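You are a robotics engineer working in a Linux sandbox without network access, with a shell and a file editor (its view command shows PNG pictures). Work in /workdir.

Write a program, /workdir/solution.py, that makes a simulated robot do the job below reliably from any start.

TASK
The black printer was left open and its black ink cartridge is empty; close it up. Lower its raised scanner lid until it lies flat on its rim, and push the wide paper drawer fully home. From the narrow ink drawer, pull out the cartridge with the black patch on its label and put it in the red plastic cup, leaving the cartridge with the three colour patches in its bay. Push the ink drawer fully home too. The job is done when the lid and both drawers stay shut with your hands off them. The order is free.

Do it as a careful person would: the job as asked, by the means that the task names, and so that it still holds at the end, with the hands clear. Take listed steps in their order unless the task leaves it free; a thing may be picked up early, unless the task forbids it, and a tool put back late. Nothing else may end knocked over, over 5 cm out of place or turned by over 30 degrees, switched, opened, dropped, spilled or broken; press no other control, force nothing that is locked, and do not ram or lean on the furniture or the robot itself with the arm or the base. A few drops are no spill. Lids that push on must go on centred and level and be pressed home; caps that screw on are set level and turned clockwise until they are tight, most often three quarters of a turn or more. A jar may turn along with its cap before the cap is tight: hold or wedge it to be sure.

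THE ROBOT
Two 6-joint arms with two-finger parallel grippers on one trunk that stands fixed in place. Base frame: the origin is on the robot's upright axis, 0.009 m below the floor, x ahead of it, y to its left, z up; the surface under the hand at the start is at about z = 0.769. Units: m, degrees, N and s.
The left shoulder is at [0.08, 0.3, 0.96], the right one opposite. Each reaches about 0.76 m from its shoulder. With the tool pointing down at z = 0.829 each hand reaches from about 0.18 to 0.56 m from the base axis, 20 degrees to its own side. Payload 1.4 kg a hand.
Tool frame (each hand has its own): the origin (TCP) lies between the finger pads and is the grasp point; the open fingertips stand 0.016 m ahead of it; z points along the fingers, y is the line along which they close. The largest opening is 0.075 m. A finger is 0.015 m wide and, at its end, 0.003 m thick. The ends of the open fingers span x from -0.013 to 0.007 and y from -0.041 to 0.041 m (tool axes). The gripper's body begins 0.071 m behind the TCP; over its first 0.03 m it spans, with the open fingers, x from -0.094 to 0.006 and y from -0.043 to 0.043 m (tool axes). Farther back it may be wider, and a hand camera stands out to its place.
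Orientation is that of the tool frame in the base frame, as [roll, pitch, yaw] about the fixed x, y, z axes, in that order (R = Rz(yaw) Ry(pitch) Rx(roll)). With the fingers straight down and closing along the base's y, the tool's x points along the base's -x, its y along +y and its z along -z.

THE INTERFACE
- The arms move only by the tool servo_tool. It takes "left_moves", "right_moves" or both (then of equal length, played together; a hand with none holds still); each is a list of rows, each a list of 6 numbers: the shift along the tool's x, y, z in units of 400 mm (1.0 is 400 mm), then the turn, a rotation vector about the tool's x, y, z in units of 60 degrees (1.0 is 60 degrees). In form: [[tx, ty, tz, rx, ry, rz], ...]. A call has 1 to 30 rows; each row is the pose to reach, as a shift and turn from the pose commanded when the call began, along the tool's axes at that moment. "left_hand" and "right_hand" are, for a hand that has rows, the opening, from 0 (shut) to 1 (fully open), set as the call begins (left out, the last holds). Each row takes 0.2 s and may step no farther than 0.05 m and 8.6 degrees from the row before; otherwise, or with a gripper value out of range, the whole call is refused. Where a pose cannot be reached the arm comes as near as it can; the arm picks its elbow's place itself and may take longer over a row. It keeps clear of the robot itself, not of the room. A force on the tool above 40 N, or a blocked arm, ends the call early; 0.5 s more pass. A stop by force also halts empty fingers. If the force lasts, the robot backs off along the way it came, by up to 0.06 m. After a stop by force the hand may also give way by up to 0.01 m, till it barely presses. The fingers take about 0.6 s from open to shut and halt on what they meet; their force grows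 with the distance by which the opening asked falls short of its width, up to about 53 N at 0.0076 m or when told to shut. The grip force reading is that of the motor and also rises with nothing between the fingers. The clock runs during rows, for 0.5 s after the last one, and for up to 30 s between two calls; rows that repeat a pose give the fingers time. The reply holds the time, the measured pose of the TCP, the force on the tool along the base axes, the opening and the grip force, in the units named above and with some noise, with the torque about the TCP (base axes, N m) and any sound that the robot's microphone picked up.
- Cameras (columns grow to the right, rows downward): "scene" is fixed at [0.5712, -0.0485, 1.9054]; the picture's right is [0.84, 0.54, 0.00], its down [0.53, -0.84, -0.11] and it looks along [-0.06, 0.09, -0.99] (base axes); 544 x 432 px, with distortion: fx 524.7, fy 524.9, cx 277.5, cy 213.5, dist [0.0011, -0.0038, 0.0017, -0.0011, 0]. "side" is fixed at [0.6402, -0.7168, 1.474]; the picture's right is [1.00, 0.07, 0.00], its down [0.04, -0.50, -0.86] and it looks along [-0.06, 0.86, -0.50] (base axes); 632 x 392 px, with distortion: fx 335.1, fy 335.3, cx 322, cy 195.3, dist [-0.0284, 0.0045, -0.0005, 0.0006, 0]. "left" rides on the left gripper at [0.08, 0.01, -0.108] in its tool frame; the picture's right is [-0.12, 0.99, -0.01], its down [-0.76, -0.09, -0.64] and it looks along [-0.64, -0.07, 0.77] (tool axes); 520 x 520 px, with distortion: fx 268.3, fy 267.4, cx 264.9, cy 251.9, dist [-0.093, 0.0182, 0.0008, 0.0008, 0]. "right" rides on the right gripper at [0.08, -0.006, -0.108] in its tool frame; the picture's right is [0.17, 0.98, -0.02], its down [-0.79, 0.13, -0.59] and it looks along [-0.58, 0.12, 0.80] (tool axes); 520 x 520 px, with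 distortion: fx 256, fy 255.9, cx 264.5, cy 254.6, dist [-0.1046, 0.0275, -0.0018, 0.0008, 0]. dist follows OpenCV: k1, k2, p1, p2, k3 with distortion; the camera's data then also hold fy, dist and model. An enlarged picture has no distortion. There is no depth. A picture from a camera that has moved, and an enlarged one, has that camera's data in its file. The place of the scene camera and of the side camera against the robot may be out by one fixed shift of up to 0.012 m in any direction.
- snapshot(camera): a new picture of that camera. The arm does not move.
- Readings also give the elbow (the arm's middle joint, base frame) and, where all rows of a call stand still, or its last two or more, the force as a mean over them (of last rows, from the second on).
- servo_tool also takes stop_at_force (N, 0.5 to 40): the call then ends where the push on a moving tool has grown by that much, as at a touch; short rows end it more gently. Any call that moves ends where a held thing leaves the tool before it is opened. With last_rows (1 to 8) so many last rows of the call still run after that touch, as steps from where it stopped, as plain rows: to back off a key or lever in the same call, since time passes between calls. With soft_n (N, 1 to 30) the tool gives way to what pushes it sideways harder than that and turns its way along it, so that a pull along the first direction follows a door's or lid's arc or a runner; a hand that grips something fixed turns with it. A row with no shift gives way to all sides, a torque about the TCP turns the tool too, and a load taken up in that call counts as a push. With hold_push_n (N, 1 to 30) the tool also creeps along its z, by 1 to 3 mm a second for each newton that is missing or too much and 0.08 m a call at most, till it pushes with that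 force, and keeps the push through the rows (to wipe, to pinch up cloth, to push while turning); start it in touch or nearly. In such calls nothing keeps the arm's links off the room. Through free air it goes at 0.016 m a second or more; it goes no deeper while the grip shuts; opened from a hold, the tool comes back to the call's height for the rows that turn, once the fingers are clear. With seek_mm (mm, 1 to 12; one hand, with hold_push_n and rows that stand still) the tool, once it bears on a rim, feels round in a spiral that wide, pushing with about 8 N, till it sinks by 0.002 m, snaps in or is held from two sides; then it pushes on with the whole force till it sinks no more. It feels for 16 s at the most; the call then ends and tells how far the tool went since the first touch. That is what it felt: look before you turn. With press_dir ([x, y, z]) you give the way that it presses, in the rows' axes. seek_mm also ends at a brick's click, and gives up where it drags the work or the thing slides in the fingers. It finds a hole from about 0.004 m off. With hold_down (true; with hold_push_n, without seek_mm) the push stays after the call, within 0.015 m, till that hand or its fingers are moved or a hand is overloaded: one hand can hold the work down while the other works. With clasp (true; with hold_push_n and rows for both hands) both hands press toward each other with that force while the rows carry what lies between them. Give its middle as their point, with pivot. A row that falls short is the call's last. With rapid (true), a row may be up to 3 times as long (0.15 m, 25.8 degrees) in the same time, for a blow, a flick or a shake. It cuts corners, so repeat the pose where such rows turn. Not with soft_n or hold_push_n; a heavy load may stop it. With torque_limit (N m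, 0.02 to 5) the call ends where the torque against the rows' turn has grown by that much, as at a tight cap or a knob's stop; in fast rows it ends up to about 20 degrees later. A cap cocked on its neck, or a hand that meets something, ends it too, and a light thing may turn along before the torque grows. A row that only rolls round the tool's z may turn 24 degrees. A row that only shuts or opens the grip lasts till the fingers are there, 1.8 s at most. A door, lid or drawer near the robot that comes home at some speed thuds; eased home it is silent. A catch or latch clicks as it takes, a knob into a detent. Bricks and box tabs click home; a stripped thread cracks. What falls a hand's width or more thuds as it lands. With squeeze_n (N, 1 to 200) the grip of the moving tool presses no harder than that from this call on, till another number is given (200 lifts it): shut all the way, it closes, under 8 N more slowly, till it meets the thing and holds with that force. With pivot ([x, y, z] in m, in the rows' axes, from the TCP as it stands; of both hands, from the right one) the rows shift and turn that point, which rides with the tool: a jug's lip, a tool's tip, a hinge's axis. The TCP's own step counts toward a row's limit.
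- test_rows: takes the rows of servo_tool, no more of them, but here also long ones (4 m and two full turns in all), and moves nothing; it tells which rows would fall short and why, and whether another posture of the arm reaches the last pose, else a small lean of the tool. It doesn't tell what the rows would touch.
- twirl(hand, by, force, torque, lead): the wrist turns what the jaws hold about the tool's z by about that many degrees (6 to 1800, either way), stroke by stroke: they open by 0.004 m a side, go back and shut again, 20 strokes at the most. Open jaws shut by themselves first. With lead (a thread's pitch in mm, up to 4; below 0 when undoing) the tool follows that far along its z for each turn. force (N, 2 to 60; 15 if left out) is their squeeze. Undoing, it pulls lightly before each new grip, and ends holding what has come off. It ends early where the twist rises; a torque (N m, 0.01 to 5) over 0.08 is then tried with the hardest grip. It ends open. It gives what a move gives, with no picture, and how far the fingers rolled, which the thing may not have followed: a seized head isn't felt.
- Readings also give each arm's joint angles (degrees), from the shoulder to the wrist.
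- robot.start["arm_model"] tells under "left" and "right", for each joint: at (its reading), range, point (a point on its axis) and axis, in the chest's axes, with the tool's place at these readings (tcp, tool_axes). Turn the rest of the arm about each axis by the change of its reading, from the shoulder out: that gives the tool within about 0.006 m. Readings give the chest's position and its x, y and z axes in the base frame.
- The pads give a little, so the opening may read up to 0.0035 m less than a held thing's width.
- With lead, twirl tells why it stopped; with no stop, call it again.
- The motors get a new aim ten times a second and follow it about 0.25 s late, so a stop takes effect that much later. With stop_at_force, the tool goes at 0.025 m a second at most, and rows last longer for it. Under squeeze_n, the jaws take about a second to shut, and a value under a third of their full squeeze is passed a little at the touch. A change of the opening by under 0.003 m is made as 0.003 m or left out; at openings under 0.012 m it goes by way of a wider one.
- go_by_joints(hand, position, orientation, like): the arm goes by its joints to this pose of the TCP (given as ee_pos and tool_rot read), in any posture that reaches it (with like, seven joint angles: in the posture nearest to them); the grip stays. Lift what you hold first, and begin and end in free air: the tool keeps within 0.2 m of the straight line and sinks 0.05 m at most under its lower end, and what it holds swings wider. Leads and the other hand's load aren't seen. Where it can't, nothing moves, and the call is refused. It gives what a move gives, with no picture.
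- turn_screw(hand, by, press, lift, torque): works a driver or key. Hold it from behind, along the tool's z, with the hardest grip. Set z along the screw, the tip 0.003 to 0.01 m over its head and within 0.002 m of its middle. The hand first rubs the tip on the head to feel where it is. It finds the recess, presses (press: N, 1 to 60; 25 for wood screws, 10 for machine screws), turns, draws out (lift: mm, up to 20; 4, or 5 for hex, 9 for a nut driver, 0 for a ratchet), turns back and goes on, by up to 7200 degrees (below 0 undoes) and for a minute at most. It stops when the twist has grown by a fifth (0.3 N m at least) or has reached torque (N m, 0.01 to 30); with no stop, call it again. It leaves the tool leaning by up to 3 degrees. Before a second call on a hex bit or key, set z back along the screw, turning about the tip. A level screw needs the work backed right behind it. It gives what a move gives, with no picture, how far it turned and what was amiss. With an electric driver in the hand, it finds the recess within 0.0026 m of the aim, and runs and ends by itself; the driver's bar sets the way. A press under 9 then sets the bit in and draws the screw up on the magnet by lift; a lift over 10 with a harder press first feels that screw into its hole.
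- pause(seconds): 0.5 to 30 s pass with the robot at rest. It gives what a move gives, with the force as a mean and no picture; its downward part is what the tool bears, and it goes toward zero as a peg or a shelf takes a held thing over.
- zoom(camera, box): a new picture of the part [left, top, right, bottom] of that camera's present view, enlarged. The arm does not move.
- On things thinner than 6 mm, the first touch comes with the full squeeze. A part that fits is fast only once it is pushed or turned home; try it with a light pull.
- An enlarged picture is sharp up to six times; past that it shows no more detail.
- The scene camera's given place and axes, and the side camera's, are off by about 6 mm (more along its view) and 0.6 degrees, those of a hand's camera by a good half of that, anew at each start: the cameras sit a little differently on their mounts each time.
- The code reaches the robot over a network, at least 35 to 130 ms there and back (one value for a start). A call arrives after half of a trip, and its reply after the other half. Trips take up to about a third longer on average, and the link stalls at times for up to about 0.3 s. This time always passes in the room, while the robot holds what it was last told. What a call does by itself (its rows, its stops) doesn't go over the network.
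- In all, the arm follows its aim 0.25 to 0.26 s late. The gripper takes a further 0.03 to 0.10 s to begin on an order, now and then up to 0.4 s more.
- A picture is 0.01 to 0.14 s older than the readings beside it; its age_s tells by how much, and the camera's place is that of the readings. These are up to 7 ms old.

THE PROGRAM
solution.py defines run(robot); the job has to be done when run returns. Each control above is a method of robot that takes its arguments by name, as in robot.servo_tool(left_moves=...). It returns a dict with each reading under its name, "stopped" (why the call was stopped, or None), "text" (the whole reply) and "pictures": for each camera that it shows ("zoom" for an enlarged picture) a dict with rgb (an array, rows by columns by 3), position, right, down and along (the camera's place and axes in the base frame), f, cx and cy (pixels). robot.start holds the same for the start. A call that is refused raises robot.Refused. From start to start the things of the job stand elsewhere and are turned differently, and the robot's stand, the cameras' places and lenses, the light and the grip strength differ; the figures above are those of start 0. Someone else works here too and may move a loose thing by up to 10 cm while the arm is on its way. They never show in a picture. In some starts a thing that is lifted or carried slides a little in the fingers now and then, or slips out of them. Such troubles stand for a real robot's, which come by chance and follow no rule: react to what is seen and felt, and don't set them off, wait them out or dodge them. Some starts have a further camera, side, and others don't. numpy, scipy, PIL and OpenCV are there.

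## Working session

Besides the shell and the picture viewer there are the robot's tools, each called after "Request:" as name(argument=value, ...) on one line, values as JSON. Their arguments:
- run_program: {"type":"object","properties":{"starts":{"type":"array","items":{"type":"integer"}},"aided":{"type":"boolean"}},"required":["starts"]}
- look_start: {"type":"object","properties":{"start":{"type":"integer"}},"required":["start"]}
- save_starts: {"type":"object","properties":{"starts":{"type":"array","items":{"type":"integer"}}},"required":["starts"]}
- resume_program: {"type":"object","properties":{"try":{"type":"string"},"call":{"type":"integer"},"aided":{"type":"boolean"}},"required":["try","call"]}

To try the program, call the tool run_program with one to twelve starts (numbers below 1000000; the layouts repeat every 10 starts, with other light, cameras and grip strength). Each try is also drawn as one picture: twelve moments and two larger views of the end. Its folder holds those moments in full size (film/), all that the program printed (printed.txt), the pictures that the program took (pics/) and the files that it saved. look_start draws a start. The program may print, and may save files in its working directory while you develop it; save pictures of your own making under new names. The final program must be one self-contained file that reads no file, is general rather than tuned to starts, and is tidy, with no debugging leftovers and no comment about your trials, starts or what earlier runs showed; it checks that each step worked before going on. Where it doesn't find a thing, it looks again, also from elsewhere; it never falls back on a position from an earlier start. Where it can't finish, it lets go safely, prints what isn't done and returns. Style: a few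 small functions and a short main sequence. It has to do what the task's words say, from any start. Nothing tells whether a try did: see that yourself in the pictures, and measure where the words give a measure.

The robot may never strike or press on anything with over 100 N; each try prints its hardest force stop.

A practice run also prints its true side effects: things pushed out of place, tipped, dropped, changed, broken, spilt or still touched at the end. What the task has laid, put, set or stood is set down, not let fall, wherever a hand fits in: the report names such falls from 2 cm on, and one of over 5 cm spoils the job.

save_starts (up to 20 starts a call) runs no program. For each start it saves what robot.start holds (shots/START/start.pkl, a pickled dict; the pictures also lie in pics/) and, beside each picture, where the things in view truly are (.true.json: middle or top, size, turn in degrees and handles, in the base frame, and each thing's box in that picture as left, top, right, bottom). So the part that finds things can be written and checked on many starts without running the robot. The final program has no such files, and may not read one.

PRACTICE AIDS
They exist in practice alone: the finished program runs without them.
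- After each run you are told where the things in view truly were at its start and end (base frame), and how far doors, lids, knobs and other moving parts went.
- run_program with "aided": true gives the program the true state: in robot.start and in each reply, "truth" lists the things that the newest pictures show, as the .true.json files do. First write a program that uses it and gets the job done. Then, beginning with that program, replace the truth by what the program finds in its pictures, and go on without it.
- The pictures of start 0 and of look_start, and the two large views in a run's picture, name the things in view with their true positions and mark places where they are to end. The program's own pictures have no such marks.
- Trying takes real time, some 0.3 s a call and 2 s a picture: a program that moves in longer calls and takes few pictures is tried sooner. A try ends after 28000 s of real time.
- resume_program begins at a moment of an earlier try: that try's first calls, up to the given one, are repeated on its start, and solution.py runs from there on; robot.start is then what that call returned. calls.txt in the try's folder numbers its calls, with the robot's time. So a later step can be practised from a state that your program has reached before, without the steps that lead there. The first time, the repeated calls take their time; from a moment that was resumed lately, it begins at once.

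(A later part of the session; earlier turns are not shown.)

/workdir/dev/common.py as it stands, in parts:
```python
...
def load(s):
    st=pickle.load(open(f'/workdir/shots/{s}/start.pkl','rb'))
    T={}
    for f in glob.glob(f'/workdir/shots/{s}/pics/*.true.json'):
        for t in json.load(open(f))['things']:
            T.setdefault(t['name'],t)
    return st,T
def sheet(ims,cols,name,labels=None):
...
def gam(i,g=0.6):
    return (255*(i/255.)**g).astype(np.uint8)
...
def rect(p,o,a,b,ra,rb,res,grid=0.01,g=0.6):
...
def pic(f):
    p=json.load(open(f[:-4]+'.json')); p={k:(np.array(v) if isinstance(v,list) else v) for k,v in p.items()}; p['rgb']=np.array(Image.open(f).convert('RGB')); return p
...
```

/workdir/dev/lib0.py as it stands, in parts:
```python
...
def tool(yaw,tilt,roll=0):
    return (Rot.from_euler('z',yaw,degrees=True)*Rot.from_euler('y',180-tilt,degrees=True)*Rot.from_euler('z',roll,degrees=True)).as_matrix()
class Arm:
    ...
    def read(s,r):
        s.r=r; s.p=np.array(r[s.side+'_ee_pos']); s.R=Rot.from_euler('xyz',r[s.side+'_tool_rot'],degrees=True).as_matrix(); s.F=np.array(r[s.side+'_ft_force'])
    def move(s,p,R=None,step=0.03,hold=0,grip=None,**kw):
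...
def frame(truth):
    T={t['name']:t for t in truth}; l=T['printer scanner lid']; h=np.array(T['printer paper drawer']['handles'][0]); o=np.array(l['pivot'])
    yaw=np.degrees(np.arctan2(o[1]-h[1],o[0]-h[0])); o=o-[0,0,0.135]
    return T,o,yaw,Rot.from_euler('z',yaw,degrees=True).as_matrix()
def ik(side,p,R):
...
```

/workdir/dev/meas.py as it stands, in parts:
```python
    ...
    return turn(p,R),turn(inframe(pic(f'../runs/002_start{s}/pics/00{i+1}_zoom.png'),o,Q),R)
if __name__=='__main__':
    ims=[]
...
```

```bash
cd /workdir; cat >> dev/lib0.py <<'E'
def fk(side,q):
    q1,q2,q3,q4,q5,q6=np.radians(q); sy=0.3 if side=='left' else -0.3
    e=np.array([np.cos(q1),np.sin(q1),0]); n=np.array([-e[1],e[0],0]); up=np.array([0,0,1.])
    d=lambda a: e*np.sin(a)+up*np.cos(a)
    W=np.array([0.06,sy,0.96])+0.02*e+0.264*d(q2)+0.2523*d(q2+q3-np.radians(13.77))+0.074*d(q2+q3+q4)
    z=d(q2+q3+q4)*np.cos(q5)+n*np.sin(q5); a5=d(q2+q3+q4-np.pi/2); x0=-a5; y0=np.cross(z,x0)
    x=x0*np.cos(q6)+y0*np.sin(q6)
    return W+0.1666*z+0.0441*x,np.c_[x,np.cross(z,x),z]
import io,contextlib
E
cat dev/lib0.py > solution.py; cat >> solution.py <<'E'
def run(robot):
    with open('out.txt','w') as f, contextlib.redirect_stdout(f): run2(robot)
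def run2(robot):
    T,o,yaw,Q=frame(robot.start['truth']); o=o+Q@[-0.322,0,0]; ink=T['printer ink drawer']['now']
    log=[]
    def rec(a,tag):
        log.append((tag,a.side,a.cp,a.cR,a.p,a.R,{k:v for k,v in a.r.items() if k!='pictures'}))
    a=Arm(robot,'right'); a.cp,a.cR=np.array([0.4,-0.3,0.889]),tool(0,0)
    a.cp,a.cR=a.p.copy(),a.R.copy()
    a.move(a.p+[0,0,0.08],tool(0,15),grip=0)
    a.move(o+Q@[-0.15,-0.16,0.16],tool(yaw,45),hold=1)
    q=ik('right',a.cp,a.cR); print(fk('right',q)[0]-a.cp,fk('right',q)[1]-a.cR)
    for d in [0.4]*8+[-0.4]*14+[0.4]*8:
        q=q+d*np.array([1,1,-1,1,1,1]); a.move(*fk('right',q)); rec(a,'stair')
    a.read(robot.pause(seconds=2)); rec(a,'stair')
    R=tool(yaw+15,55)
    a.move(o+Q@[-0.15,-0.163,0.1],R); rec(a,'x')
    for u in list(np.arange(-0.14,-0.03,0.015))+list(np.arange(-0.03,0.05,0.005)):
        r=a.move(o+Q@[u,-0.163,0.062],R); rec(a,'ink')
        if r['stopped']: print(r['text']); break
    a.move(a.cp+Q@[-0.1,0,0.02]); rec(a,'x'); a.move([0.35,-0.3,0.97],tool(0,20)); rec(a,'x')
    a=Arm(robot,'left')
    a.move(a.p+[0,0,0.08],tool(0,15),grip=0); a.move([0.42,0.3,1.15],tool(0,60))
    ang=T['printer scanner lid']['now']
    for t in np.arange(ang+12,-12,-2.):
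        th=np.radians(t)
        r=a.move(o+Q@[0.322-0.29*np.cos(th)+0.025*np.sin(th),0.08,0.135+0.29*np.sin(th)+0.025*np.cos(th)],tool(0,40+t*0.5)); rec(a,'lid')
        if r['stopped']: print(r['text']); break
    a.move(a.cp+[-0.02,0,0.1]); rec(a,'x')
    pickle.dump((o,Q,log),open('log.pkl','wb'))
E
```

```text
(no output)
```

Request:
run_program(starts=[1], aided=true)

```text
start 1: the program ran to its end; ended at 86 s after 90 calls; force stops 0; side effects: none; picture: runs/005_start1/film.png
truly, at the start (base frame, m): printer scanner lid middle [0.735, 0.192, 0.979], turned to 28.5 degrees (shut 0.0, open 70.0); printer paper drawer middle [0.616, 0.189, 0.775], slid to 0.08 (shut 0.0, open 0.29); black ink cartridge middle [0.519, 0.046, 0.808], turned -89.0 degrees; plastic cup middle [0.396, -0.27, 0.799], turned 66.0 degrees; printer ink drawer middle [0.523, 0.031, 0.797], slid to 0.0932 (shut 0.0, open 0.1); printer power key middle [0.532, 0.3, 0.872], slid to -0.0 (shut 0.0, open 0.003); printer copy key middle [0.532, 0.272, 0.872], slid to -0.0 (shut 0.0, open 0.003); printer photo key middle [0.533, 0.244, 0.872], slid to -0.0 (shut 0.0, open 0.003); printer scan key middle [0.534, 0.216, 0.872], slid to -0.0 (shut 0.0, open 0.003); printer test page key middle [0.534, 0.188, 0.872], slid to -0.0 (shut 0.0, open 0.003); printer head clean key middle [0.535, 0.16, 0.872], slid to -0.0 (shut 0.0, open 0.003); power adapter middle [0.344, 0.439, 0.686], turned 155.0 degrees; stack of copy paper middle [0.624, 0.19, 0.779], turned -89.0 degrees; statement envelope middle [0.651, -0.36, 0.766], turned -52.0 degrees; black tape roll middle [0.452, 0.524, 0.688], turned -177.0 degrees; printer output tray middle [0.678, 0.191, 0.8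], slid to 0.0 (shut 0.0, open 0.15)
truly, at the end (base frame, m): printer scanner lid middle [0.728, 0.195, 0.901], turned to -0.0 degrees (shut 0.0, open 70.0); printer paper drawer middle [0.629, 0.189, 0.775], slid to 0.08 (shut 0.0, open 0.29); black ink cartridge middle [0.631, 0.047, 0.808], turned -86.0 degrees; plastic cup middle [0.396, -0.27, 0.799], turned 66.0 degrees; printer ink drawer middle [0.636, 0.032, 0.797], slid to 0.0 (shut 0.0, open 0.1); printer copy key middle [0.542, 0.267, 0.872], slid to -0.0 (shut 0.0, open 0.003); printer power key middle [0.541, 0.295, 0.872], slid to -0.0 (shut 0.0, open 0.003); printer photo key middle [0.544, 0.239, 0.872], slid to -0.0 (shut 0.0, open 0.003); printer scan key middle [0.546, 0.211, 0.872], slid to -0.0 (shut 0.0, open 0.003); printer test page key middle [0.548, 0.184, 0.872], slid to -0.0 (shut 0.0, open 0.003); printer head clean key middle [0.549, 0.156, 0.872], slid to -0.0 (shut 0.0, open 0.003); stack of copy paper middle [0.637, 0.189, 0.779], turned -86.0 degrees; printer output tray middle [0.692, 0.192, 0.8], slid to 0.0 (shut 0.0, open 0.15); printer middle [0.716, 0.194, 0.828], turned -86.0 degrees; colour ink cartridge middle [0.633, 0.016, 0.808], turned -86.0 degrees; statement envelope middle [0.651, -0.36, 0.766], turned -52.0 degrees
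truly, parts that move: printer scanner lid turns from 0 (shut) to 70 (open) degrees: 28.5 at the start, -0 to 28.5 on the way, -0 at the end; printer paper drawer slides from 0 (shut) to 290 (open) mm: 80 at the start, 80 to 80 on the way, 80 at the end; printer ink drawer slides from 0 (shut) to 100 (open) mm: 93.2 at the start, -0 to 93.2 on the way, 0 at the end; printer power key slides from 0 (shut) to 3 (open) mm: -0 at the start, -0 to -0 on the way, -0 at the end; printer copy key slides from 0 (shut) to 3 (open) mm: -0 at the start, -0 to -0 on the way, -0 at the end; printer photo key slides from 0 (shut) to 3 (open) mm: -0 at the start, -0 to -0 on the way, -0 at the end; printer scan key slides from 0 (shut) to 3 (open) mm: -0 at the start, -0 to -0 on the way, -0 at the end; printer test page key slides from 0 (shut) to 3 (open) mm: -0 at the start, -0 to -0 on the way, -0 at the end
```

```bash
cd /workdir/dev; cat > t2.py <<'E'
from common import *
from lib0 import ik
import sys
o,Q,log=pickle.load(open(sys.argv[1]+'/log.pkl','rb'))
for i,(tag,side,cp,cR,p,R,r) in enumerate(log):
    qc,q=ik(side,cp,cR),ik(side,p,R)
    extra=[l for l in r['text'].split('\n') if not l.startswith(('left_','right_','chest','clock')) and 'joints allow' not in l]
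    T={t['name']:t for t in r.get('truth',[])}
    st=[T[n]['now'] for n in('printer ink drawer','printer scanner lid') if n in T]
    if tag=='stair':
        if i%2==0: print(tag,(q-qc).round(1),((p-cp)*1000).round(1))
    else: print(tag,(Q.T@(cp-o)*1000).round(),(Q.T@(p-o)*1000).round(1),(q-qc).round(1),(Q.T@r[side+'_ft_force']).round(),st,extra)
E
python3 t2.py ../runs/005_start1
```

```text
stair [-0.3 -0.5  0.5 -0.1  0.1 -0.4] [ 0.4 -3.1  0.8]
stair [-0.2 -0.6  0.8 -0.7 -0.4 -0.4] [ 1.2 -3.   1.8]
stair [-0.2 -0.7  0.8 -0.7 -0.4 -0.6] [ 1.5 -2.9  2.6]
stair [-0.2 -0.6  0.7 -0.7 -0.4 -0.2] [ 1.7 -2.3  2.1]
stair [ 0.1 -0.3  0.4 -0.2 -0.1  0.1] [-0.7 -0.5  0.7]
stair [ 0.1  0.4 -0.2  0.1  0.3  0.1] [-0.8  1.6 -2.6]
stair [ 0.1  1.  -0.6  0.5  0.2  0.3] [-0.9  1.7 -5.6]
stair [ 0.1  1.  -0.4  0.3  0.4  0.4] [-1.2  2.  -5.9]
stair [ 0.3  0.7 -0.1 -0.1  0.1  0.2] [-1.8  2.6 -5.2]
stair [ 0.2  0.8 -0.2  0.   0.3  0.3] [-1.6  2.7 -5.7]
stair [ 0.   0.8 -0.3  0.3  0.6  0.2] [-0.9  1.5 -5.3]
stair [-0.1  0.4  0.1 -0.1  0.   0. ] [ 0.3 -0.4 -3.4]
stair [-0.2 -0.5  0.4 -0.2 -0.3 -0.4] [ 1.1 -2.7  2.1]
stair [-0.2 -0.4  0.2 -0.1 -0.3 -0.1] [ 1.5 -2.4  2.4]
stair [-0.1 -0.5  0.5 -0.4 -0.3 -0.3] [ 1.1 -2.2  2.1]
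stair [-0.2 -0.8  0.7 -0.6 -0.2 -0.2] [ 1.2 -2.4  3.2]
x [-150. -163.  100.] [-150.  -161.6   98.7] [ 0.2  0.4 -0.4  0.2 -0.3  0.2] [3. 3. 0.] [0.0932, 28.5] []
ink [-140. -163.   62.] [-138.8 -160.6   68.6] [ 0.2 -0.7 -0.3  0.3 -0.3  0.3] [-0.  1.  4.] [0.0932, 28.5] []
ink [-125. -163.   62.] [-127.2 -165.1   63.3] [ 0.1 -0.7  1.  -0.6 -0.3  0.2] [-3. -3.  1.] [0.0932, 28.5] []
ink [-110. -163.   62.] [-111.2 -162.8   66.1] [ 0.2 -0.8  0.8 -0.9 -0.4  0.3] [-4. -3.  1.] [0.0932, 28.5] []
ink [ -95. -163.   62.] [-102.6 -163.5   59. ] [ 0.4 -0.6  1.2  0.3  0.4  0.3] [-6. -4.  2.] [0.0853, 28.5] []
ink [ -80. -163.   62.] [ -86.3 -163.1   59.8] [ 0.3 -0.5  0.9  0.3  0.5  0.2] [-7. -4.  2.] [0.069, 28.5] []
ink [ -65. -163.   62.] [ -72.3 -162.3   59.2] [ 0.4 -0.5  1.1  0.2  0.4  0.3] [-6. -4.  1.] [0.0552, 28.5] []
ink [ -50. -163.   62.] [ -56.9 -162.3   59.4] [ 0.4 -0.5  0.9  0.4  0.4  0.3] [-8. -6.  2.] [0.04, 28.5] []
ink [ -35. -163.   62.] [ -41.9 -161.8   60.5] [ 0.4 -0.6  0.9  0.4  0.4  0.3] [-7. -4.  2.] [0.025, 28.5] []
ink [ -30. -163.   62.] [ -38.1 -161.4   59.7] [ 0.5 -0.6  1.1  0.4  0.4  0.3] [-6. -2.  2.] [0.0213, 28.5] []
ink [ -25. -163.   62.] [ -32.2 -161.2   60.3] [ 0.5 -0.6  0.8  0.6  0.4  0.4] [-10.  -5.   2.] [0.0156, 28.5] []
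ink [ -20. -163.   62.] [ -27.2 -160.3   60.3] [ 0.5 -0.5  0.7  0.7  0.3  0.4] [-7. -4.  1.] [0.0103, 28.4] []
ink [ -15. -163.   62.] [ -22.5 -161.4   60. ] [ 0.5 -0.6  1.   0.5  0.2  0.4] [-5. -3.  1.] [0.0058, 28.4] []
ink [ -10. -163.   62.] [ -16.7 -161.5   61.7] [ 0.4 -0.8  0.9  0.6  0.4  0.3] [-7. -4.  2.] [-0.0, 28.4] ['heard: click']
ink [  -5. -163.   62.] [ -16.2 -158.3   59.2] [ 0.7 -0.7  0.8  1.4  1.1  0.4] [-10.  -4.   2.] [-0.0, 28.4] []
ink [  -0. -163.   62.] [ -15.9 -154.9   59.1] [ 1.  -1.1  1.1  2.   1.8  0.5] [-11.  -4.   2.] [-0.0, 28.4] []
ink [   5. -163.   62.] [ -15.5 -151.3   59.3] [ 1.3 -1.4  1.1  2.9  2.4  0.8] [-12.  -3.   4.] [-0.0, 28.4] []
ink [  10. -163.   62.] [ -14.9 -146.2   59.2] [ 1.7 -1.5  1.1  3.5  3.5  0.8] [-15.  -4.   5.] [-0.0, 28.4] []
ink [  15. -163.   62.] [ -14.4 -142.2   59.3] [ 2.  -1.8  1.2  3.9  4.2  1. ] [-14.  -3.   5.] [-0.0, 28.4] []
ink [  20. -163.   62.] [ -13.8 -141.1   58.8] [ 2.2 -2.1  1.3  5.   4.5  1.3] [-22. -10.   7.] [-0.0, 28.4] []
ink [  25. -163.   62.] [ -12.2 -141.5   59.5] [ 2.4 -2.5  1.4  6.2  4.5  1.3] [-18.  -7.   7.] [-0.0, 28.4] []
ink [  30. -163.   62.] [ -12.  -142.7   59.4] [ 2.6 -2.9  1.4  7.9  4.3  1.2] [-21. -10.   9.] [-0.0, 28.3] []
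ink [  35. -163.   62.] [   4.2 -145.7   59.6] [ 1.8 -1.9  0.6  6.2  3.8  1.1] [-13.  -3.   4.] [-0.0, 28.3] []
ink [  40. -163.   62.] [   4.8 -146.4   59.3] [ 2.1 -2.4  1.1  7.1  3.6  1. ] [-22.  -9.   8.] [-0.0, 28.3] []
ink [  45. -163.   62.] [   5.2 -147.    59.2] [ 2.3 -2.8  1.1  8.6  3.5  1. ] [-24. -10.   9.] [-0.0, 28.3] []
x [ -55. -163.   82.] [ -54.3 -163.    76. ] [-0.1  0.9 -0.6  0.3  0.4 -0.3] [ 7.  5. -2.] [0.0, 28.3] []
x [-216. -484.  205.] [-217.1 -484.5  199.6] [-0.2  0.4  0.8 -0.7  0.1 -0.2] [-1.  0. -3.] [0.0, 28.3] []
lid [118.  80. 342.] [116.4  81.8 347. ] [ 0.2 -0.6  0.3 -0.1 -0.3  0.2] [-13.   1.  -6.] [0.0, 28.3] []
lid [111.  80. 335.] [112.9  81.8 323.3] [ 0.2  1.3 -0.4  0.4 -0.2  0.2] [ 9. -0.  4.] [0.0, 28.3] []
lid [104.  80. 328.] [105.2  81.5 321.3] [ 0.2  0.6 -0.   0.  -0.2  0.1] [8. 0. 4.] [0.0, 28.3] []
lid [ 97.  80. 320.] [ 98.4  81.  312.2] [ 0.1  0.7  0.   0.1 -0.2  0.3] [ 8. -0.  4.] [0.0, 28.3] []
lid [ 91.  80. 312.] [ 91.6  81.3 303.2] [ 0.2  0.7  0.1  0.2 -0.2  0.3] [4. 0. 1.] [0.0, 28.3] []
lid [ 85.  80. 304.] [ 86.2  81.4 296.1] [ 0.2  0.7  0.2 -0.1 -0.2  0.1] [-3.  1. -2.] [0.0, 28.3] []
lid [ 79.  80. 295.] [ 80.9  81.2 288.1] [ 0.2  0.8  0.  -0.2 -0.2  0.2] [-1.  1.  0.] [0.0, 28.3] []
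lid [ 74.  80. 287.] [ 76.6  81.1 285.4] [ 0.1  0.3  0.2 -0.9 -0.1  0.2] [11. -1.  4.] [0.0, 27.3] []
lid [ 68.  80. 278.] [ 72.9  81.7 279.4] [ 0.2  0.7 -1.  -0.2 -0.1  0.3] [ 9. -1.  3.] [0.0, 25.9] []
lid [ 64.  80. 269.] [ 66.6  81.6 267.1] [ 0.2  0.6 -0.5 -0.2 -0.1  0.2] [11. -1.  4.] [0.0, 23.0] []
lid [ 59.  80. 260.] [ 62.3  81.3 258.6] [ 0.2  0.6 -0.5 -0.2 -0.1  0.2] [ 5. -0.  0.] [0.0, 21.2] []
lid [ 55.  80. 251.] [ 58.1  81.9 248.2] [ 0.2  0.6 -0.2 -0.5 -0.   0.3] [11.  0.  3.] [0.0, 18.8] []
lid [ 51.  80. 241.] [ 54.6  81.7 240.9] [ 0.2  0.6 -0.7 -0.2 -0.   0.2] [2. 0. 0.] [0.0, 17.3] []
lid [ 47.  80. 232.] [ 51.1  81.4 232. ] [ 0.2  0.6 -0.7 -0.2 -0.   0.1] [6. 0. 3.] [0.0, 15.3] []
lid [ 44.  80. 222.] [ 47.5  81.8 224.3] [ 0.2  0.4 -0.8 -0.1 -0.   0.2] [1. 1. 0.] [0.0, 13.6] []
lid [ 41.  80. 212.] [ 43.6  81.7 216.3] [ 0.2  0.1 -0.7  0.2  0.1  0.1] [ 6. -1.  3.] [0.0, 11.9] []
lid [ 39.  80. 203.] [ 41.1  81.9 208.7] [ 0.2 -0.2 -0.7  0.1  0.1  0.1] [ 2. -1.  1.] [0.0, 10.4] []
lid [ 37.  80. 193.] [ 39.1  81.2 201.1] [ 0.1 -0.6 -0.5 -0.1  0.2  0.1] [-4.  1.  2.] [0.0, 8.8] []
lid [ 35.  80. 183.] [ 36.6  81.8 192.7] [ 0.1 -0.8 -0.5  0.1  0.2  0.2] [1. 0. 3.] [0.0, 7.1] []
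lid [ 33.  80. 173.] [ 35.5  81.5 181.4] [ 0.1 -0.6 -0.7  0.3  0.2  0.2] [ 0. -0.  2.] [0.0, 4.8] []
lid [ 32.  80. 163.] [ 35.9  81.2 172.7] [ 0.1 -0.8 -0.4 -0.4  0.2  0.1] [-4.  1.  0.] [0.0, 3.2] []
lid [ 31.  80. 152.] [ 36.7  81.1 168.4] [ 0.1 -1.4 -0.4 -0.7  0.2  0.1] [-8.  1.  1.] [0.0, 2.4] []
lid [ 31.  80. 142.] [ 36.9  81.7 167.1] [ 0.2 -2.2 -0.8 -0.2  0.2  0.1] [-3.  0.  5.] [0.0, 2.2] []
lid [ 31.  80. 132.] [ 38.1  81.1 165.4] [ 0.  -3.2 -0.6 -0.4  0.5  0.1] [-6. -0.  7.] [-0.0, 2.0] []
lid [ 31.  80. 122.] [ 41.5  81.2 163.6] [ 0.1 -3.7 -1.4 -0.1  0.5  0.2] [-13.  -1.   8.] [-0.0, 1.8] []
lid [ 32.  80. 112.] [ 44.3  80.9 161.8] [ 0.  -4.6 -1.2 -0.5  0.6  0.2] [-9.  1. 11.] [-0.0, 1.5] []
lid [ 33.  80. 102.] [ 46.1  81.4 154.4] [ 0.1 -4.6 -1.9  0.4  0.6  0.3] [-12.   1.  10.] [0.0, -0.0] ['heard: click']
x [ 13.  80. 202.] [ 14.1  82.4 192.7] [ 0.1  1.2 -0.3 -0.   0.3  0.1] [-3. -0. -3.] [0.0, -0.0] []
```

```bash
cd /workdir/dev; cat > t3.py <<'E'
from common import *
from lib0 import ik,fk
o,Q,log=pickle.load(open('../runs/005_start1/log.pkl','rb'))
def jac(side,q):
    p,R=fk(side,q); J=[]
    for i in range(6):
        d=np.zeros(6); d[i]=0.01; p2,R2=fk(side,q+d); J.append(np.r_[p2-p,Rot.from_matrix(R2@R.T).as_rotvec()]/np.radians(0.01))
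    return np.array(J).T
for sd in('right','left'):
    A=[];B=[]
    for tag,side,cp,cR,p,R,r in log:
        if side!=sd: continue
        qc,q=ik(side,cp,cR),ik(side,p,R); A.append(np.radians(q-qc)); B.append(jac(side,q).T@np.r_[r[side+'_ft_force'],r[side+'_torque']])
    A=np.array(A);B=np.array(B)
    for j in range(6):
        k,b=np.polyfit(A[:,j],B[:,j],1); print(sd,j+1,round(k,1),round(b,2),np.std(B[:,j]-k*A[:,j]-b).round(2),np.degrees(A[:,j].std()).round(2))
ims=[]
for s in (3,15):
    p=load(s)[0]['pictures']['scene']; print(p['position'])
    ims.append(rect(p,[0,0,0.893],[1,0,0],[0,1,0],(-0.25,0.35),(-0.1,0.6),0.0013,0.05))
p=load(5)[0]['pictures']['side']; print(p['position']); ims.append(rect(p,[0,0,0.893],[1,0,0],[0,1,0],(-0.25,0.35),(-0.1,0.6),0.0013,0.05))
sheet(ims,3,'a.png')
E
python3 t3.py
```

```text
right 1 78.2 -0.07 0.43 0.76
right 2 26.2 0.07 0.64 0.96
right 3 142.9 -0.24 0.7 0.58
right 4 17.1 0.38 0.94 2.24
right 5 9.4 -0.05 0.22 1.43
right 6 12.5 -0.04 0.12 0.46
left 1 80.2 -0.13 0.33 0.06
left 2 44.4 -0.72 0.93 1.67
left 3 28.0 -0.61 1.55 0.49
left 4 -6.2 -0.39 1.45 0.31
left 5 -1.8 0.04 0.11 0.25
left 6 -1.1 0.03 0.04 0.07
[ 0.1366 -0.0543  1.8335]
[0.47   0.3507 2.0258]
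[-0.0803  0.7718  1.6918]
```

View /workdir/tmp/a.png

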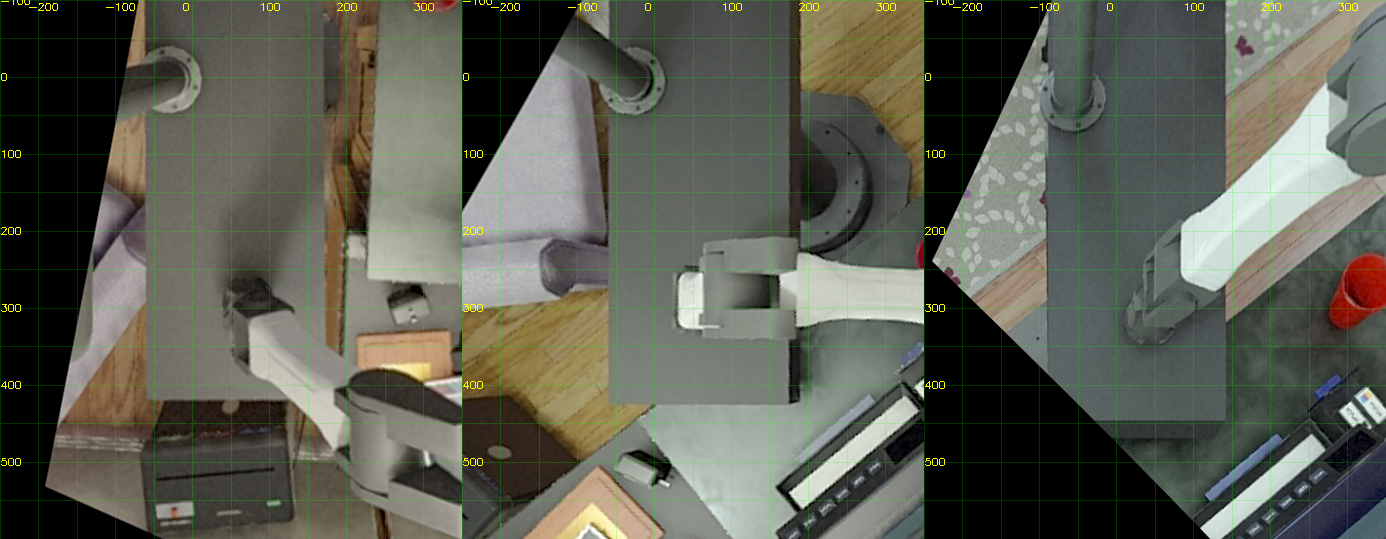

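```bash
mkdir -p /workdir/dev/src; cd /workdir/dev; cat > src/10_head.py <<'E'
"""Close up the printer: black cartridge into the cup, both drawers home, lid down.

The printer is found in a fixed camera and then measured again by the camera of
each hand that works on it, which also gives the error of that arm's readings.
Lengths are in m, angles in degrees, forces in N.
"""
import itertools

import cv2
import numpy as np
from scipy.ndimage import map_coordinates
from scipy.optimize import least_squares
from scipy.spatial.transform import Rotation

UP = np.array([0.0, 0.0, 1.0])
ROUGH_DESK_Z = 0.765

# The printer's shape. Its frame lies on the desk under the middle of its front:
# u runs into the printer, v to the left of one who faces it, z up.
BAYS_V = (-0.1416, -0.1722)
INK_V = -0.157
CARTRIDGE_U = 0.053  # with the ink drawer shut
CARTRIDGE_TOP = 0.066
CARTRIDGE = np.array([0.052, 0.022, 0.046])
LABEL = (0.046, 0.0203)
PATCH = (0.0101, 0.0158)
PATCH_U = 0.0144
PAPER_U, PAPER_WIDTH, PAPER_Z = 0.0082, 0.216, 0.0185  # with the paper drawer shut
DISPLAY_CORNERS = [(-0.0326, -0.116, 0.1008), (-0.0055, -0.116, 0.113),
                   (-0.0055, -0.054, 0.113), (-0.0326, -0.054, 0.1008)]
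HINGE = np.array([0.322, 0.0, 0.135])
LID_LENGTH, LID_HALF_WIDTH, LID_TOP = 0.322, 0.192, 0.005


class Trouble(Exception):
    """A step cannot be done."""


def unit(v):
    return v / np.linalg.norm(v, axis=-1, keepdims=True)


def turn(vector):
    """Rotation matrix of a rotation vector in degrees."""
    return Rotation.from_rotvec(vector, degrees=True).as_matrix()


def turn_vector(matrix):
    return Rotation.from_matrix(matrix).as_rotvec(degrees=True)


def heading(v):
    return np.degrees(np.arctan2(v[1], v[0]))


def grid(*axes):
    """All combinations of the given values, one to a row."""
    return np.array(list(itertools.product(*axes)), float)

E
cat > src/20_vision.py <<'E'

# ---------------------------------------------------------------- pictures

class View:
    """A picture with its camera's geometry."""

    def __init__(self, picture):
        self.rgb = cv2.GaussianBlur(np.asarray(picture["rgb"], np.float32), (0, 0), 0.6)
        self.white = self.rgb.min(axis=2)
        self.place = np.array(picture["position"], float)
        axes = np.array([picture["right"], picture["down"], picture["along"]]).T
        self.axes = Rotation.from_matrix(axes).as_matrix()
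        self.f = np.array([picture["f"], picture.get("fy", picture["f"])])
        self.centre = np.array([picture["cx"], picture["cy"]])
        self.dist = np.array(picture.get("dist", np.zeros(5)), float)
        self.size = np.array(self.white.shape[::-1])

    def project(self, points):
        q = (points - self.place) @ self.axes
        x, y = (np.clip(q[..., i] / np.maximum(q[..., 2], 1e-3), -1.7, 1.7) for i in (0, 1))
        k1, k2, p1, p2 = self.dist[:4]
        r = x * x + y * y
        gain = 1 + k1 * r + k2 * r * r
        return np.stack([x * gain + 2 * p1 * x * y + p2 * (r + 2 * x * x),
                         y * gain + 2 * p2 * x * y + p1 * (r + 2 * y * y)], -1) * self.f + self.centre

    def rays(self, pixels):
        lens = np.array([[self.f[0], 0, self.centre[0]], [0, self.f[1], self.centre[1]], [0, 0, 1]])
        xy = cv2.undistortPoints(np.array(pixels, float).reshape(-1, 1, 2), lens, self.dist)[:, 0]
        return unit(np.c_[xy, np.ones(len(xy))] @ self.axes.T)

    def on_level(self, pixels, z):
        rays = self.rays(pixels)
        return self.place + rays * (z - self.place[2]) / rays[:, 2:]

    def scale(self, point):
        """Pixels per metre at a point."""
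        return self.f[0] / max((point - self.place) @ self.axes[:, 2], 0.02)


def sample(image, pixels):
    return map_coordinates(image, [pixels[..., 1], pixels[..., 0]], order=1, cval=np.nan)


def snapshot(robot, camera):
    return View(robot.snapshot(camera=camera)["pictures"][camera])


def zoom(robot, camera, view, points, margin=6):
    """An enlarged picture of the part of a camera's present view that holds the points."""
    pixels = view.project(points)
    low = np.clip(pixels.min(axis=0) - margin, 0, view.size - 40)
    high = np.clip(pixels.max(axis=0) + margin, low + 40, view.size)
    return View(robot.zoom(camera=camera, box=[int(n) for n in (*low, *high)])["pictures"]["zoom"])


# ---------------------------------------------------------------- finding the printer

def label_pairs():
    """(bright, dark) pairs of points on and beside the labels, from the point between them."""
    pairs = []
    for v, s in grid((-0.0153, 0.0153), (-1, 1)):
        pairs += [[(u, v + s * 0.007, 0), (u, v + s * 0.015, 0)] for u in (-0.016, -0.004, 0.004, 0.016)]
        pairs += [[(0, v + s * 0.005, 0), (s * 0.032, v, 0)], [(s * 0.019, v, 0), (s * 0.031, v, 0)]]
    return np.array(pairs)


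def paper_pairs(u):
    """The same for the paper, with its front edge u behind the point between the labels."""
    pairs = [[(0.006, v, 0), (-0.006, v, 0)] for v in np.linspace(-0.1, 0.1, 11)]
    pairs += [[(d, s * 0.101, 0), (d, s * 0.114, 0)] for d, s in grid((0.006, 0.012, 0.018), (-1, 1))]
    return np.array(pairs) + (u, -INK_V, PAPER_Z - CARTRIDGE_TOP)


def bright_spots(view, scale):
    """Pixels of bright things no wider than a label."""
    size, step = int(0.035 * scale) | 1, max(1, int(0.003 * scale))
    around = cv2.morphologyEx(view.white, cv2.MORPH_OPEN, np.ones((size, size)))
    mask = view.white + 25 > 1.5 * (around + 25)
    mask[0, 0] = True
    return np.argwhere(mask[::step, ::step])[:, ::-1] * float(step)


def match_front(view, guesses):
    """Of (places between the labels, printer axes), the one that best explains the picture."""
    level = np.log(view.white + 25)

    def contrast(places, axes, pairs):
        points = places[:, None] + pairs.reshape(-1, 3) @ np.swapaxes(axes, -1, -2)
        values = sample(level, view.project(points))
        return np.nan_to_num(np.tanh(values[:, ::2] - values[:, 1::2])).mean(axis=1)

    kept = []
    for places, axes in guesses:
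        score = contrast(places, axes, label_pairs())
        best = np.argsort(-score)[:25]
        kept.append((score[best], places[best], np.broadcast_to(axes, (len(places), 3, 3))[best]))
    score, places, axes = (np.concatenate(column) for column in zip(*kept))
    gaps = np.arange(-0.085, 0.02, 0.004)
    paper = np.array([contrast(places, axes, paper_pairs(u)) for u in gaps])
    best = np.argmax(score + paper.max(axis=0))
    if score[best] < 0.45 or paper[:, best].max() < 0.4:
        raise Trouble("the printer's drawers are not seen")
    return places[best], axes[best], gaps[paper[:, best].argmax()]


def rectangle(u, v, z, size):
    return [(u + a * size[0] / 2, v + b * size[1] / 2, z) for a, b in ((-1, -1), (1, -1), (1, 1), (-1, 1))]


def edge_points(corners, sides=(0, 1, 2, 3), spacing=0.003):
    """Points along sides of a counter-clockwise quadrangle, each with the way inward."""
    corners = np.array(corners)
    normal = unit(np.cross(corners[1] - corners[0], corners[3] - corners[0]))
    rows = []
    for i in sides:
        a, along = corners[i], corners[(i + 1) % 4] - corners[i]
        count = max(3, int(np.linalg.norm(along) / spacing))
        rows += [np.r_[a + along * (k + 1) / (count + 1), unit(np.cross(normal, along))] for k in range(count)]
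    return np.array(rows)


def find_edges(view, points, to_bright, reach):
    """The dark-to-bright step nearest to each point: which were found, their pixels and normals."""
    pixels = view.project(points[0])
    along = unit(view.project(points[1]) - pixels + 1e-9)
    normals = along[:, ::-1] * (1, -1)
    normals *= np.sign(np.sum(normals * (view.project(points[0] + 1e-3 * to_bright) - pixels), 1))[:, None]
    steps = np.arange(-np.ceil(reach) - 1, np.ceil(reach) + 1.1, 0.25)
    profile = sample(view.white, pixels[:, None] + steps[:, None] * normals[:, None])
    rise = np.nan_to_num(profile[:, 8:] - profile[:, :-8])
    steps = steps[4:-4]
    peak = np.argmax(rise * (1 - 0.4 * (steps / steps[-1]) ** 2), axis=1)
    height = rise[np.arange(len(rise)), peak]
    weight = np.maximum(rise - 0.6 * height[:, None], 0) * (abs(steps - steps[peak, None]) < 2) + 1e-9
    offset = weight @ steps / weight.sum(axis=1)
    found = (height > 6) & (peak > 0) & (peak < len(steps) - 1)
    return found, pixels + offset[:, None] * normals, normals


class Printer:
    """Where the printer stands and how far its parts are open."""

    def __init__(self, origin, axes, ink, paper):
        self.origin, self.axes, self.ink, self.paper = origin, axes, ink, paper
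        self.lid = 0.0
        self.black_bay = 0
        self.patch_ends = None

    def point(self, local):
        return self.origin + np.asarray(local, float) @ self.axes.T

    def local(self, points):
        return (points - self.origin) @ self.axes

    def label(self, v=None):
        """The middle of the black cartridge's label, or the point level with it at v."""
        return np.array([CARTRIDGE_U - self.ink, BAYS_V[self.black_bay] if v is None else v, CARTRIDGE_TOP])

    def edges(self):
        """Sharp edges with the drawers shut: point, way to the bright side, part.

        The parts are 0: body, 1: black cartridge, 2: colour cartridge, 3: paper.
        """
        paper = rectangle(PAPER_U + 0.012, 0, PAPER_Z, (0.024, PAPER_WIDTH))
        groups = [(edge_points(DISPLAY_CORNERS, spacing=0.005), -1, 0), (edge_points(paper, (0, 2, 3), 0.004), 1, 3)]
        for bay, v in enumerate(BAYS_V):
            part = 1 if bay == self.black_bay else 2
            if part == 1 or not self.patch_ends:
                groups.append((edge_points(rectangle(CARTRIDGE_U, v, CARTRIDGE_TOP, LABEL)), 1, part))
            if self.patch_ends:
                patch = rectangle(CARTRIDGE_U + self.patch_ends[bay] * PATCH_U, v, CARTRIDGE_TOP, PATCH)
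                groups.append((edge_points(patch, spacing=0.002), -1, part))
        rows = np.vstack([np.c_[e[:, :3], sign * e[:, 3:], np.full(len(e), part)] for e, sign, part in groups])
        return rows[:, :3], rows[:, 3:6], rows[:, 6].astype(int)


def fit_edges(view, printer, origin, axes, slack, reaches):
    """Refine the printer's pose in a picture: origin, axes, both drawers' openings, share of edges met.

    slack tells how far the first guess may be off in height, level, ink drawer and paper drawer.
    """
    points, to_bright, part = printer.edges()
    along = np.cross(to_bright, UP)
    along[part == 0, 2] = along[part == 0, 0] * 0.45
    pivot = printer.label()
    height, level, ink, paper = slack
    spread = np.array([0.05, 0.05, height, level, level, 10, ink, paper, 0.0007, 0.0005, 0.001])

    def pose(x):
        new_axes = turn(x[3:6]) @ axes
        return origin + axes @ pivot + x[:3] - new_axes @ pivot, new_axes

    def place(x, local):
        shifts = np.array([[0, 0, 0], [-printer.ink - x[6], 0, 0],
                           [-printer.ink - x[6] + x[8], x[9], 0], [-printer.paper - x[7], x[10], 0]])
        new_origin, new_axes = pose(x)
        return new_origin + (local + shifts[part]) @ new_axes.T

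    x = np.zeros(len(spread))
    scale = view.scale(origin + axes @ pivot)
    for reach in reaches:
        reach = max(2.0, reach * scale)
        found, pixels, normals = find_edges(view, (place(x, points), place(x, points + 1e-3 * along)),
                                            to_bright @ axes.T, reach)

        def misses(x):
            return np.sum((view.project(place(x, points)) - pixels) * normals, axis=1)

        for _ in range(3):
            weight = found / np.hypot(1, misses(x) / (0.3 * reach)) ** 2
            x = spread * least_squares(lambda y: np.r_[misses(y * spread) * weight, y], x / spread).x
    met = found & (abs(misses(x)) < max(1.0, 0.0005 * scale))
    return (*pose(x), printer.ink + x[6], printer.paper + x[7], [met[part == k].mean() for k in range(4)])


def read_labels(view, printer):
    """Which bay holds the black cartridge, and at which end each label has its patches."""
    ends, colourful = [], []
    for v in BAYS_V:
        spots = printer.label(v) + grid((-PATCH_U, PATCH_U), (-0.0054, 0, 0.0054), (0,))
        pixels = view.project(printer.point(spots[:, None] + grid((-0.003, 0, 0.003), (-0.001, 0, 0.001), (0,))))
        colours = np.stack([sample(view.rgb[..., c], pixels).mean(axis=1) for c in range(3)], -1).reshape(2, 3, 3)
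        end = int(np.argmin(colours.min(axis=2).mean(axis=1)))
        hues = colours[end] - colours[end].mean(axis=1, keepdims=True)
        ends.append(2 * end - 1)
        colourful.append(hues.std(axis=0).mean())
    if not max(colourful) > 2 * min(colourful) + 3:
        raise Trouble("the cartridges' labels cannot be told apart")
    return int(np.argmin(colourful)), ends

E
cat > t4.py <<'E'
from common import *
exec(open('src/10_head.py').read()+open('src/20_vision.py').read())
import time
def hand_search(view,pr):
    mid=pr.point(pr.label(INK_V)); d=mid-view.place; rng=np.linalg.norm(d); d=d/rng
    rays=view.rays(bright_spots(view,view.scale(mid))); rays=rays[rays@d>np.cos(np.radians(20))]
    swing=turn(np.degrees(np.cross(d,rays))*0.5)
    return match_front(view,[(view.place+rays*rng*s,swing@turn(d*r)@pr.axes) for s,r in grid((0.86,0.93,1,1.07,1.15),range(-9,10,3))])
def draw(view,pr,o,ax,ink,paper,rgb):
    im=cv2.resize(gam(rgb,0.7),None,fx=1,fy=1); P,n,part=pr.edges(); P=P+np.array([[0,0,0],[-ink,0,0],[-ink,0,0],[-paper,0,0]])[part]
    for u,v in view.project(o+P@ax.T): cv2.circle(im,(int(round(u)),int(round(v))),0,(255,0,0),-1)
    return im
if __name__=='__main__':
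  for s in (4,9,12):
    st,T=load(s); o,yaw,Q=frame(T); o=o+Q@[-0.322,0,0]
    v=View(st['pictures']['scene']); pos=v.on_level(bright_spots(v,v.f[0]/(v.place[2]-0.83)),0.831)
    mid,ax,gap=match_front(v,[(pos,turn(UP*y)) for y in range(-111,112,3)])
    pr=Printer(None,ax,0.096,PAPER_U-(CARTRIDGE_U-0.096)-gap); pr.origin=mid-ax@pr.label(INK_V)
    p=pic(f'../runs/002_start{s}/pics/002_zoom.png'); z=View(p); t=time.time()
    r=fit_edges(z,pr,pr.origin,pr.axes,(0.01,0.01,0.005,0.02),(0.01,0.006,0.003)); pr.origin,pr.axes,pr.ink,pr.paper,met=r
    pr.black_bay,pr.patch_ends=read_labels(z,pr)
    r=fit_edges(z,pr,pr.origin,pr.axes,(0.01,0.01,0.005,0.02),(0.003,0.001)); pr.origin,pr.axes,pr.ink,pr.paper,met=r
    print(s,(pr.origin-o)*1000,heading(pr.axes[:,0])-yaw,pr.ink-T['printer ink drawer']['now'],pr.paper,np.round(met,2),pr.black_bay,pr.patch_ends,time.time()-t)
  st,T=load(14); o,yaw,Q=frame(T); o=o+Q@[-0.322,0,0]
  pr=Printer(o,Q,0.0929,0.08); pr.patch_ends=[-1,-1]
  L=pickle.load(open('../runs/004_start14/log.pkl','rb')); ims=[]
  for p,R,z1,z2,q in L[:4]:
    v=View(z1); mid,ax,gap=hand_search(v,pr); oo=mid-ax@pr.label(INK_V)
    for z,re in((z1,(0.008,0.005,0.003,0.001)),(z2,(0.002,0.001))):
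        v=View(z); oo,ax,ink,paper,met=fit_edges(v,pr,oo,ax,(0.05,10,0.001,0.001),re)
        E=Q@ax.T; ptrue=o+E@(p-oo)
        print(((ptrue-p)*1000).round(1),turn_vector(E).round(2),round(ink,4),round(paper,4),np.round(met,2))
        ims.append(draw(v,pr,oo,ax,ink,paper,z['rgb']))
  sheet([ims[i] for i in(0,4,7)],3,'a.png')
E
python3 t4.py
```

```text
4 [-8.925   2.6822 -7.8523] 0.08033440224662769 -0.0006490943387466863 0.07948066642176596 [0.85 1.   1.   1.  ] 0 [-1, -1] 0.07097196578979492
9 [-3.2843 12.5128  8.8429] -0.43691105660639806 -0.0002853611580262011 0.07968930109583419 [0.85 1.   1.   1.  ] 0 [1, -1] 0.07445216178894043
12 [-9.8392  1.57    8.8506] -0.1101469747828201 -0.0007395837850294462 0.07988195760307454 [0.85 1.   1.   0.89] 0 [-1, -1] 0.0696725845336914
[10.5  7.1  5.8] [ 1.33 -1.56 -3.06] 0.0922 0.0801 [0.76 1.   1.   1.  ]
[ 2.6 22.4  3. ] [-2.56 -4.2  -6.45] 0.0931 0.08 [0.38 0.17 0.17 0.  ]
[1.9 6.  2.4] [ 1.08 -1.22 -2.82] 0.0918 0.08 [0.44 1.   1.   1.  ]
[0.2 4.1 1.8] [ 1.85 -1.81 -2.21] 0.0923 0.0798 [0.65 1.   1.   0.09]
[-0.3  4.2  2.1] [ 1.94 -2.52 -2.  ] 0.0925 0.0801 [0.53 1.   1.   0.74]
[0.7 3.9 2. ] [ 2.09 -1.94 -2.44] 0.0923 0.08 [0.47 1.   1.   0.  ]
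[0.3 4.7 2.5] [ 2.13 -1.93 -1.97] 0.0924 0.08 [0.5  1.   1.   0.62]
[0.2 4.6 2.4] [ 2.04 -1.82 -2.44] 0.0924 0.08 [0.47 1.   1.   0.  ]
```

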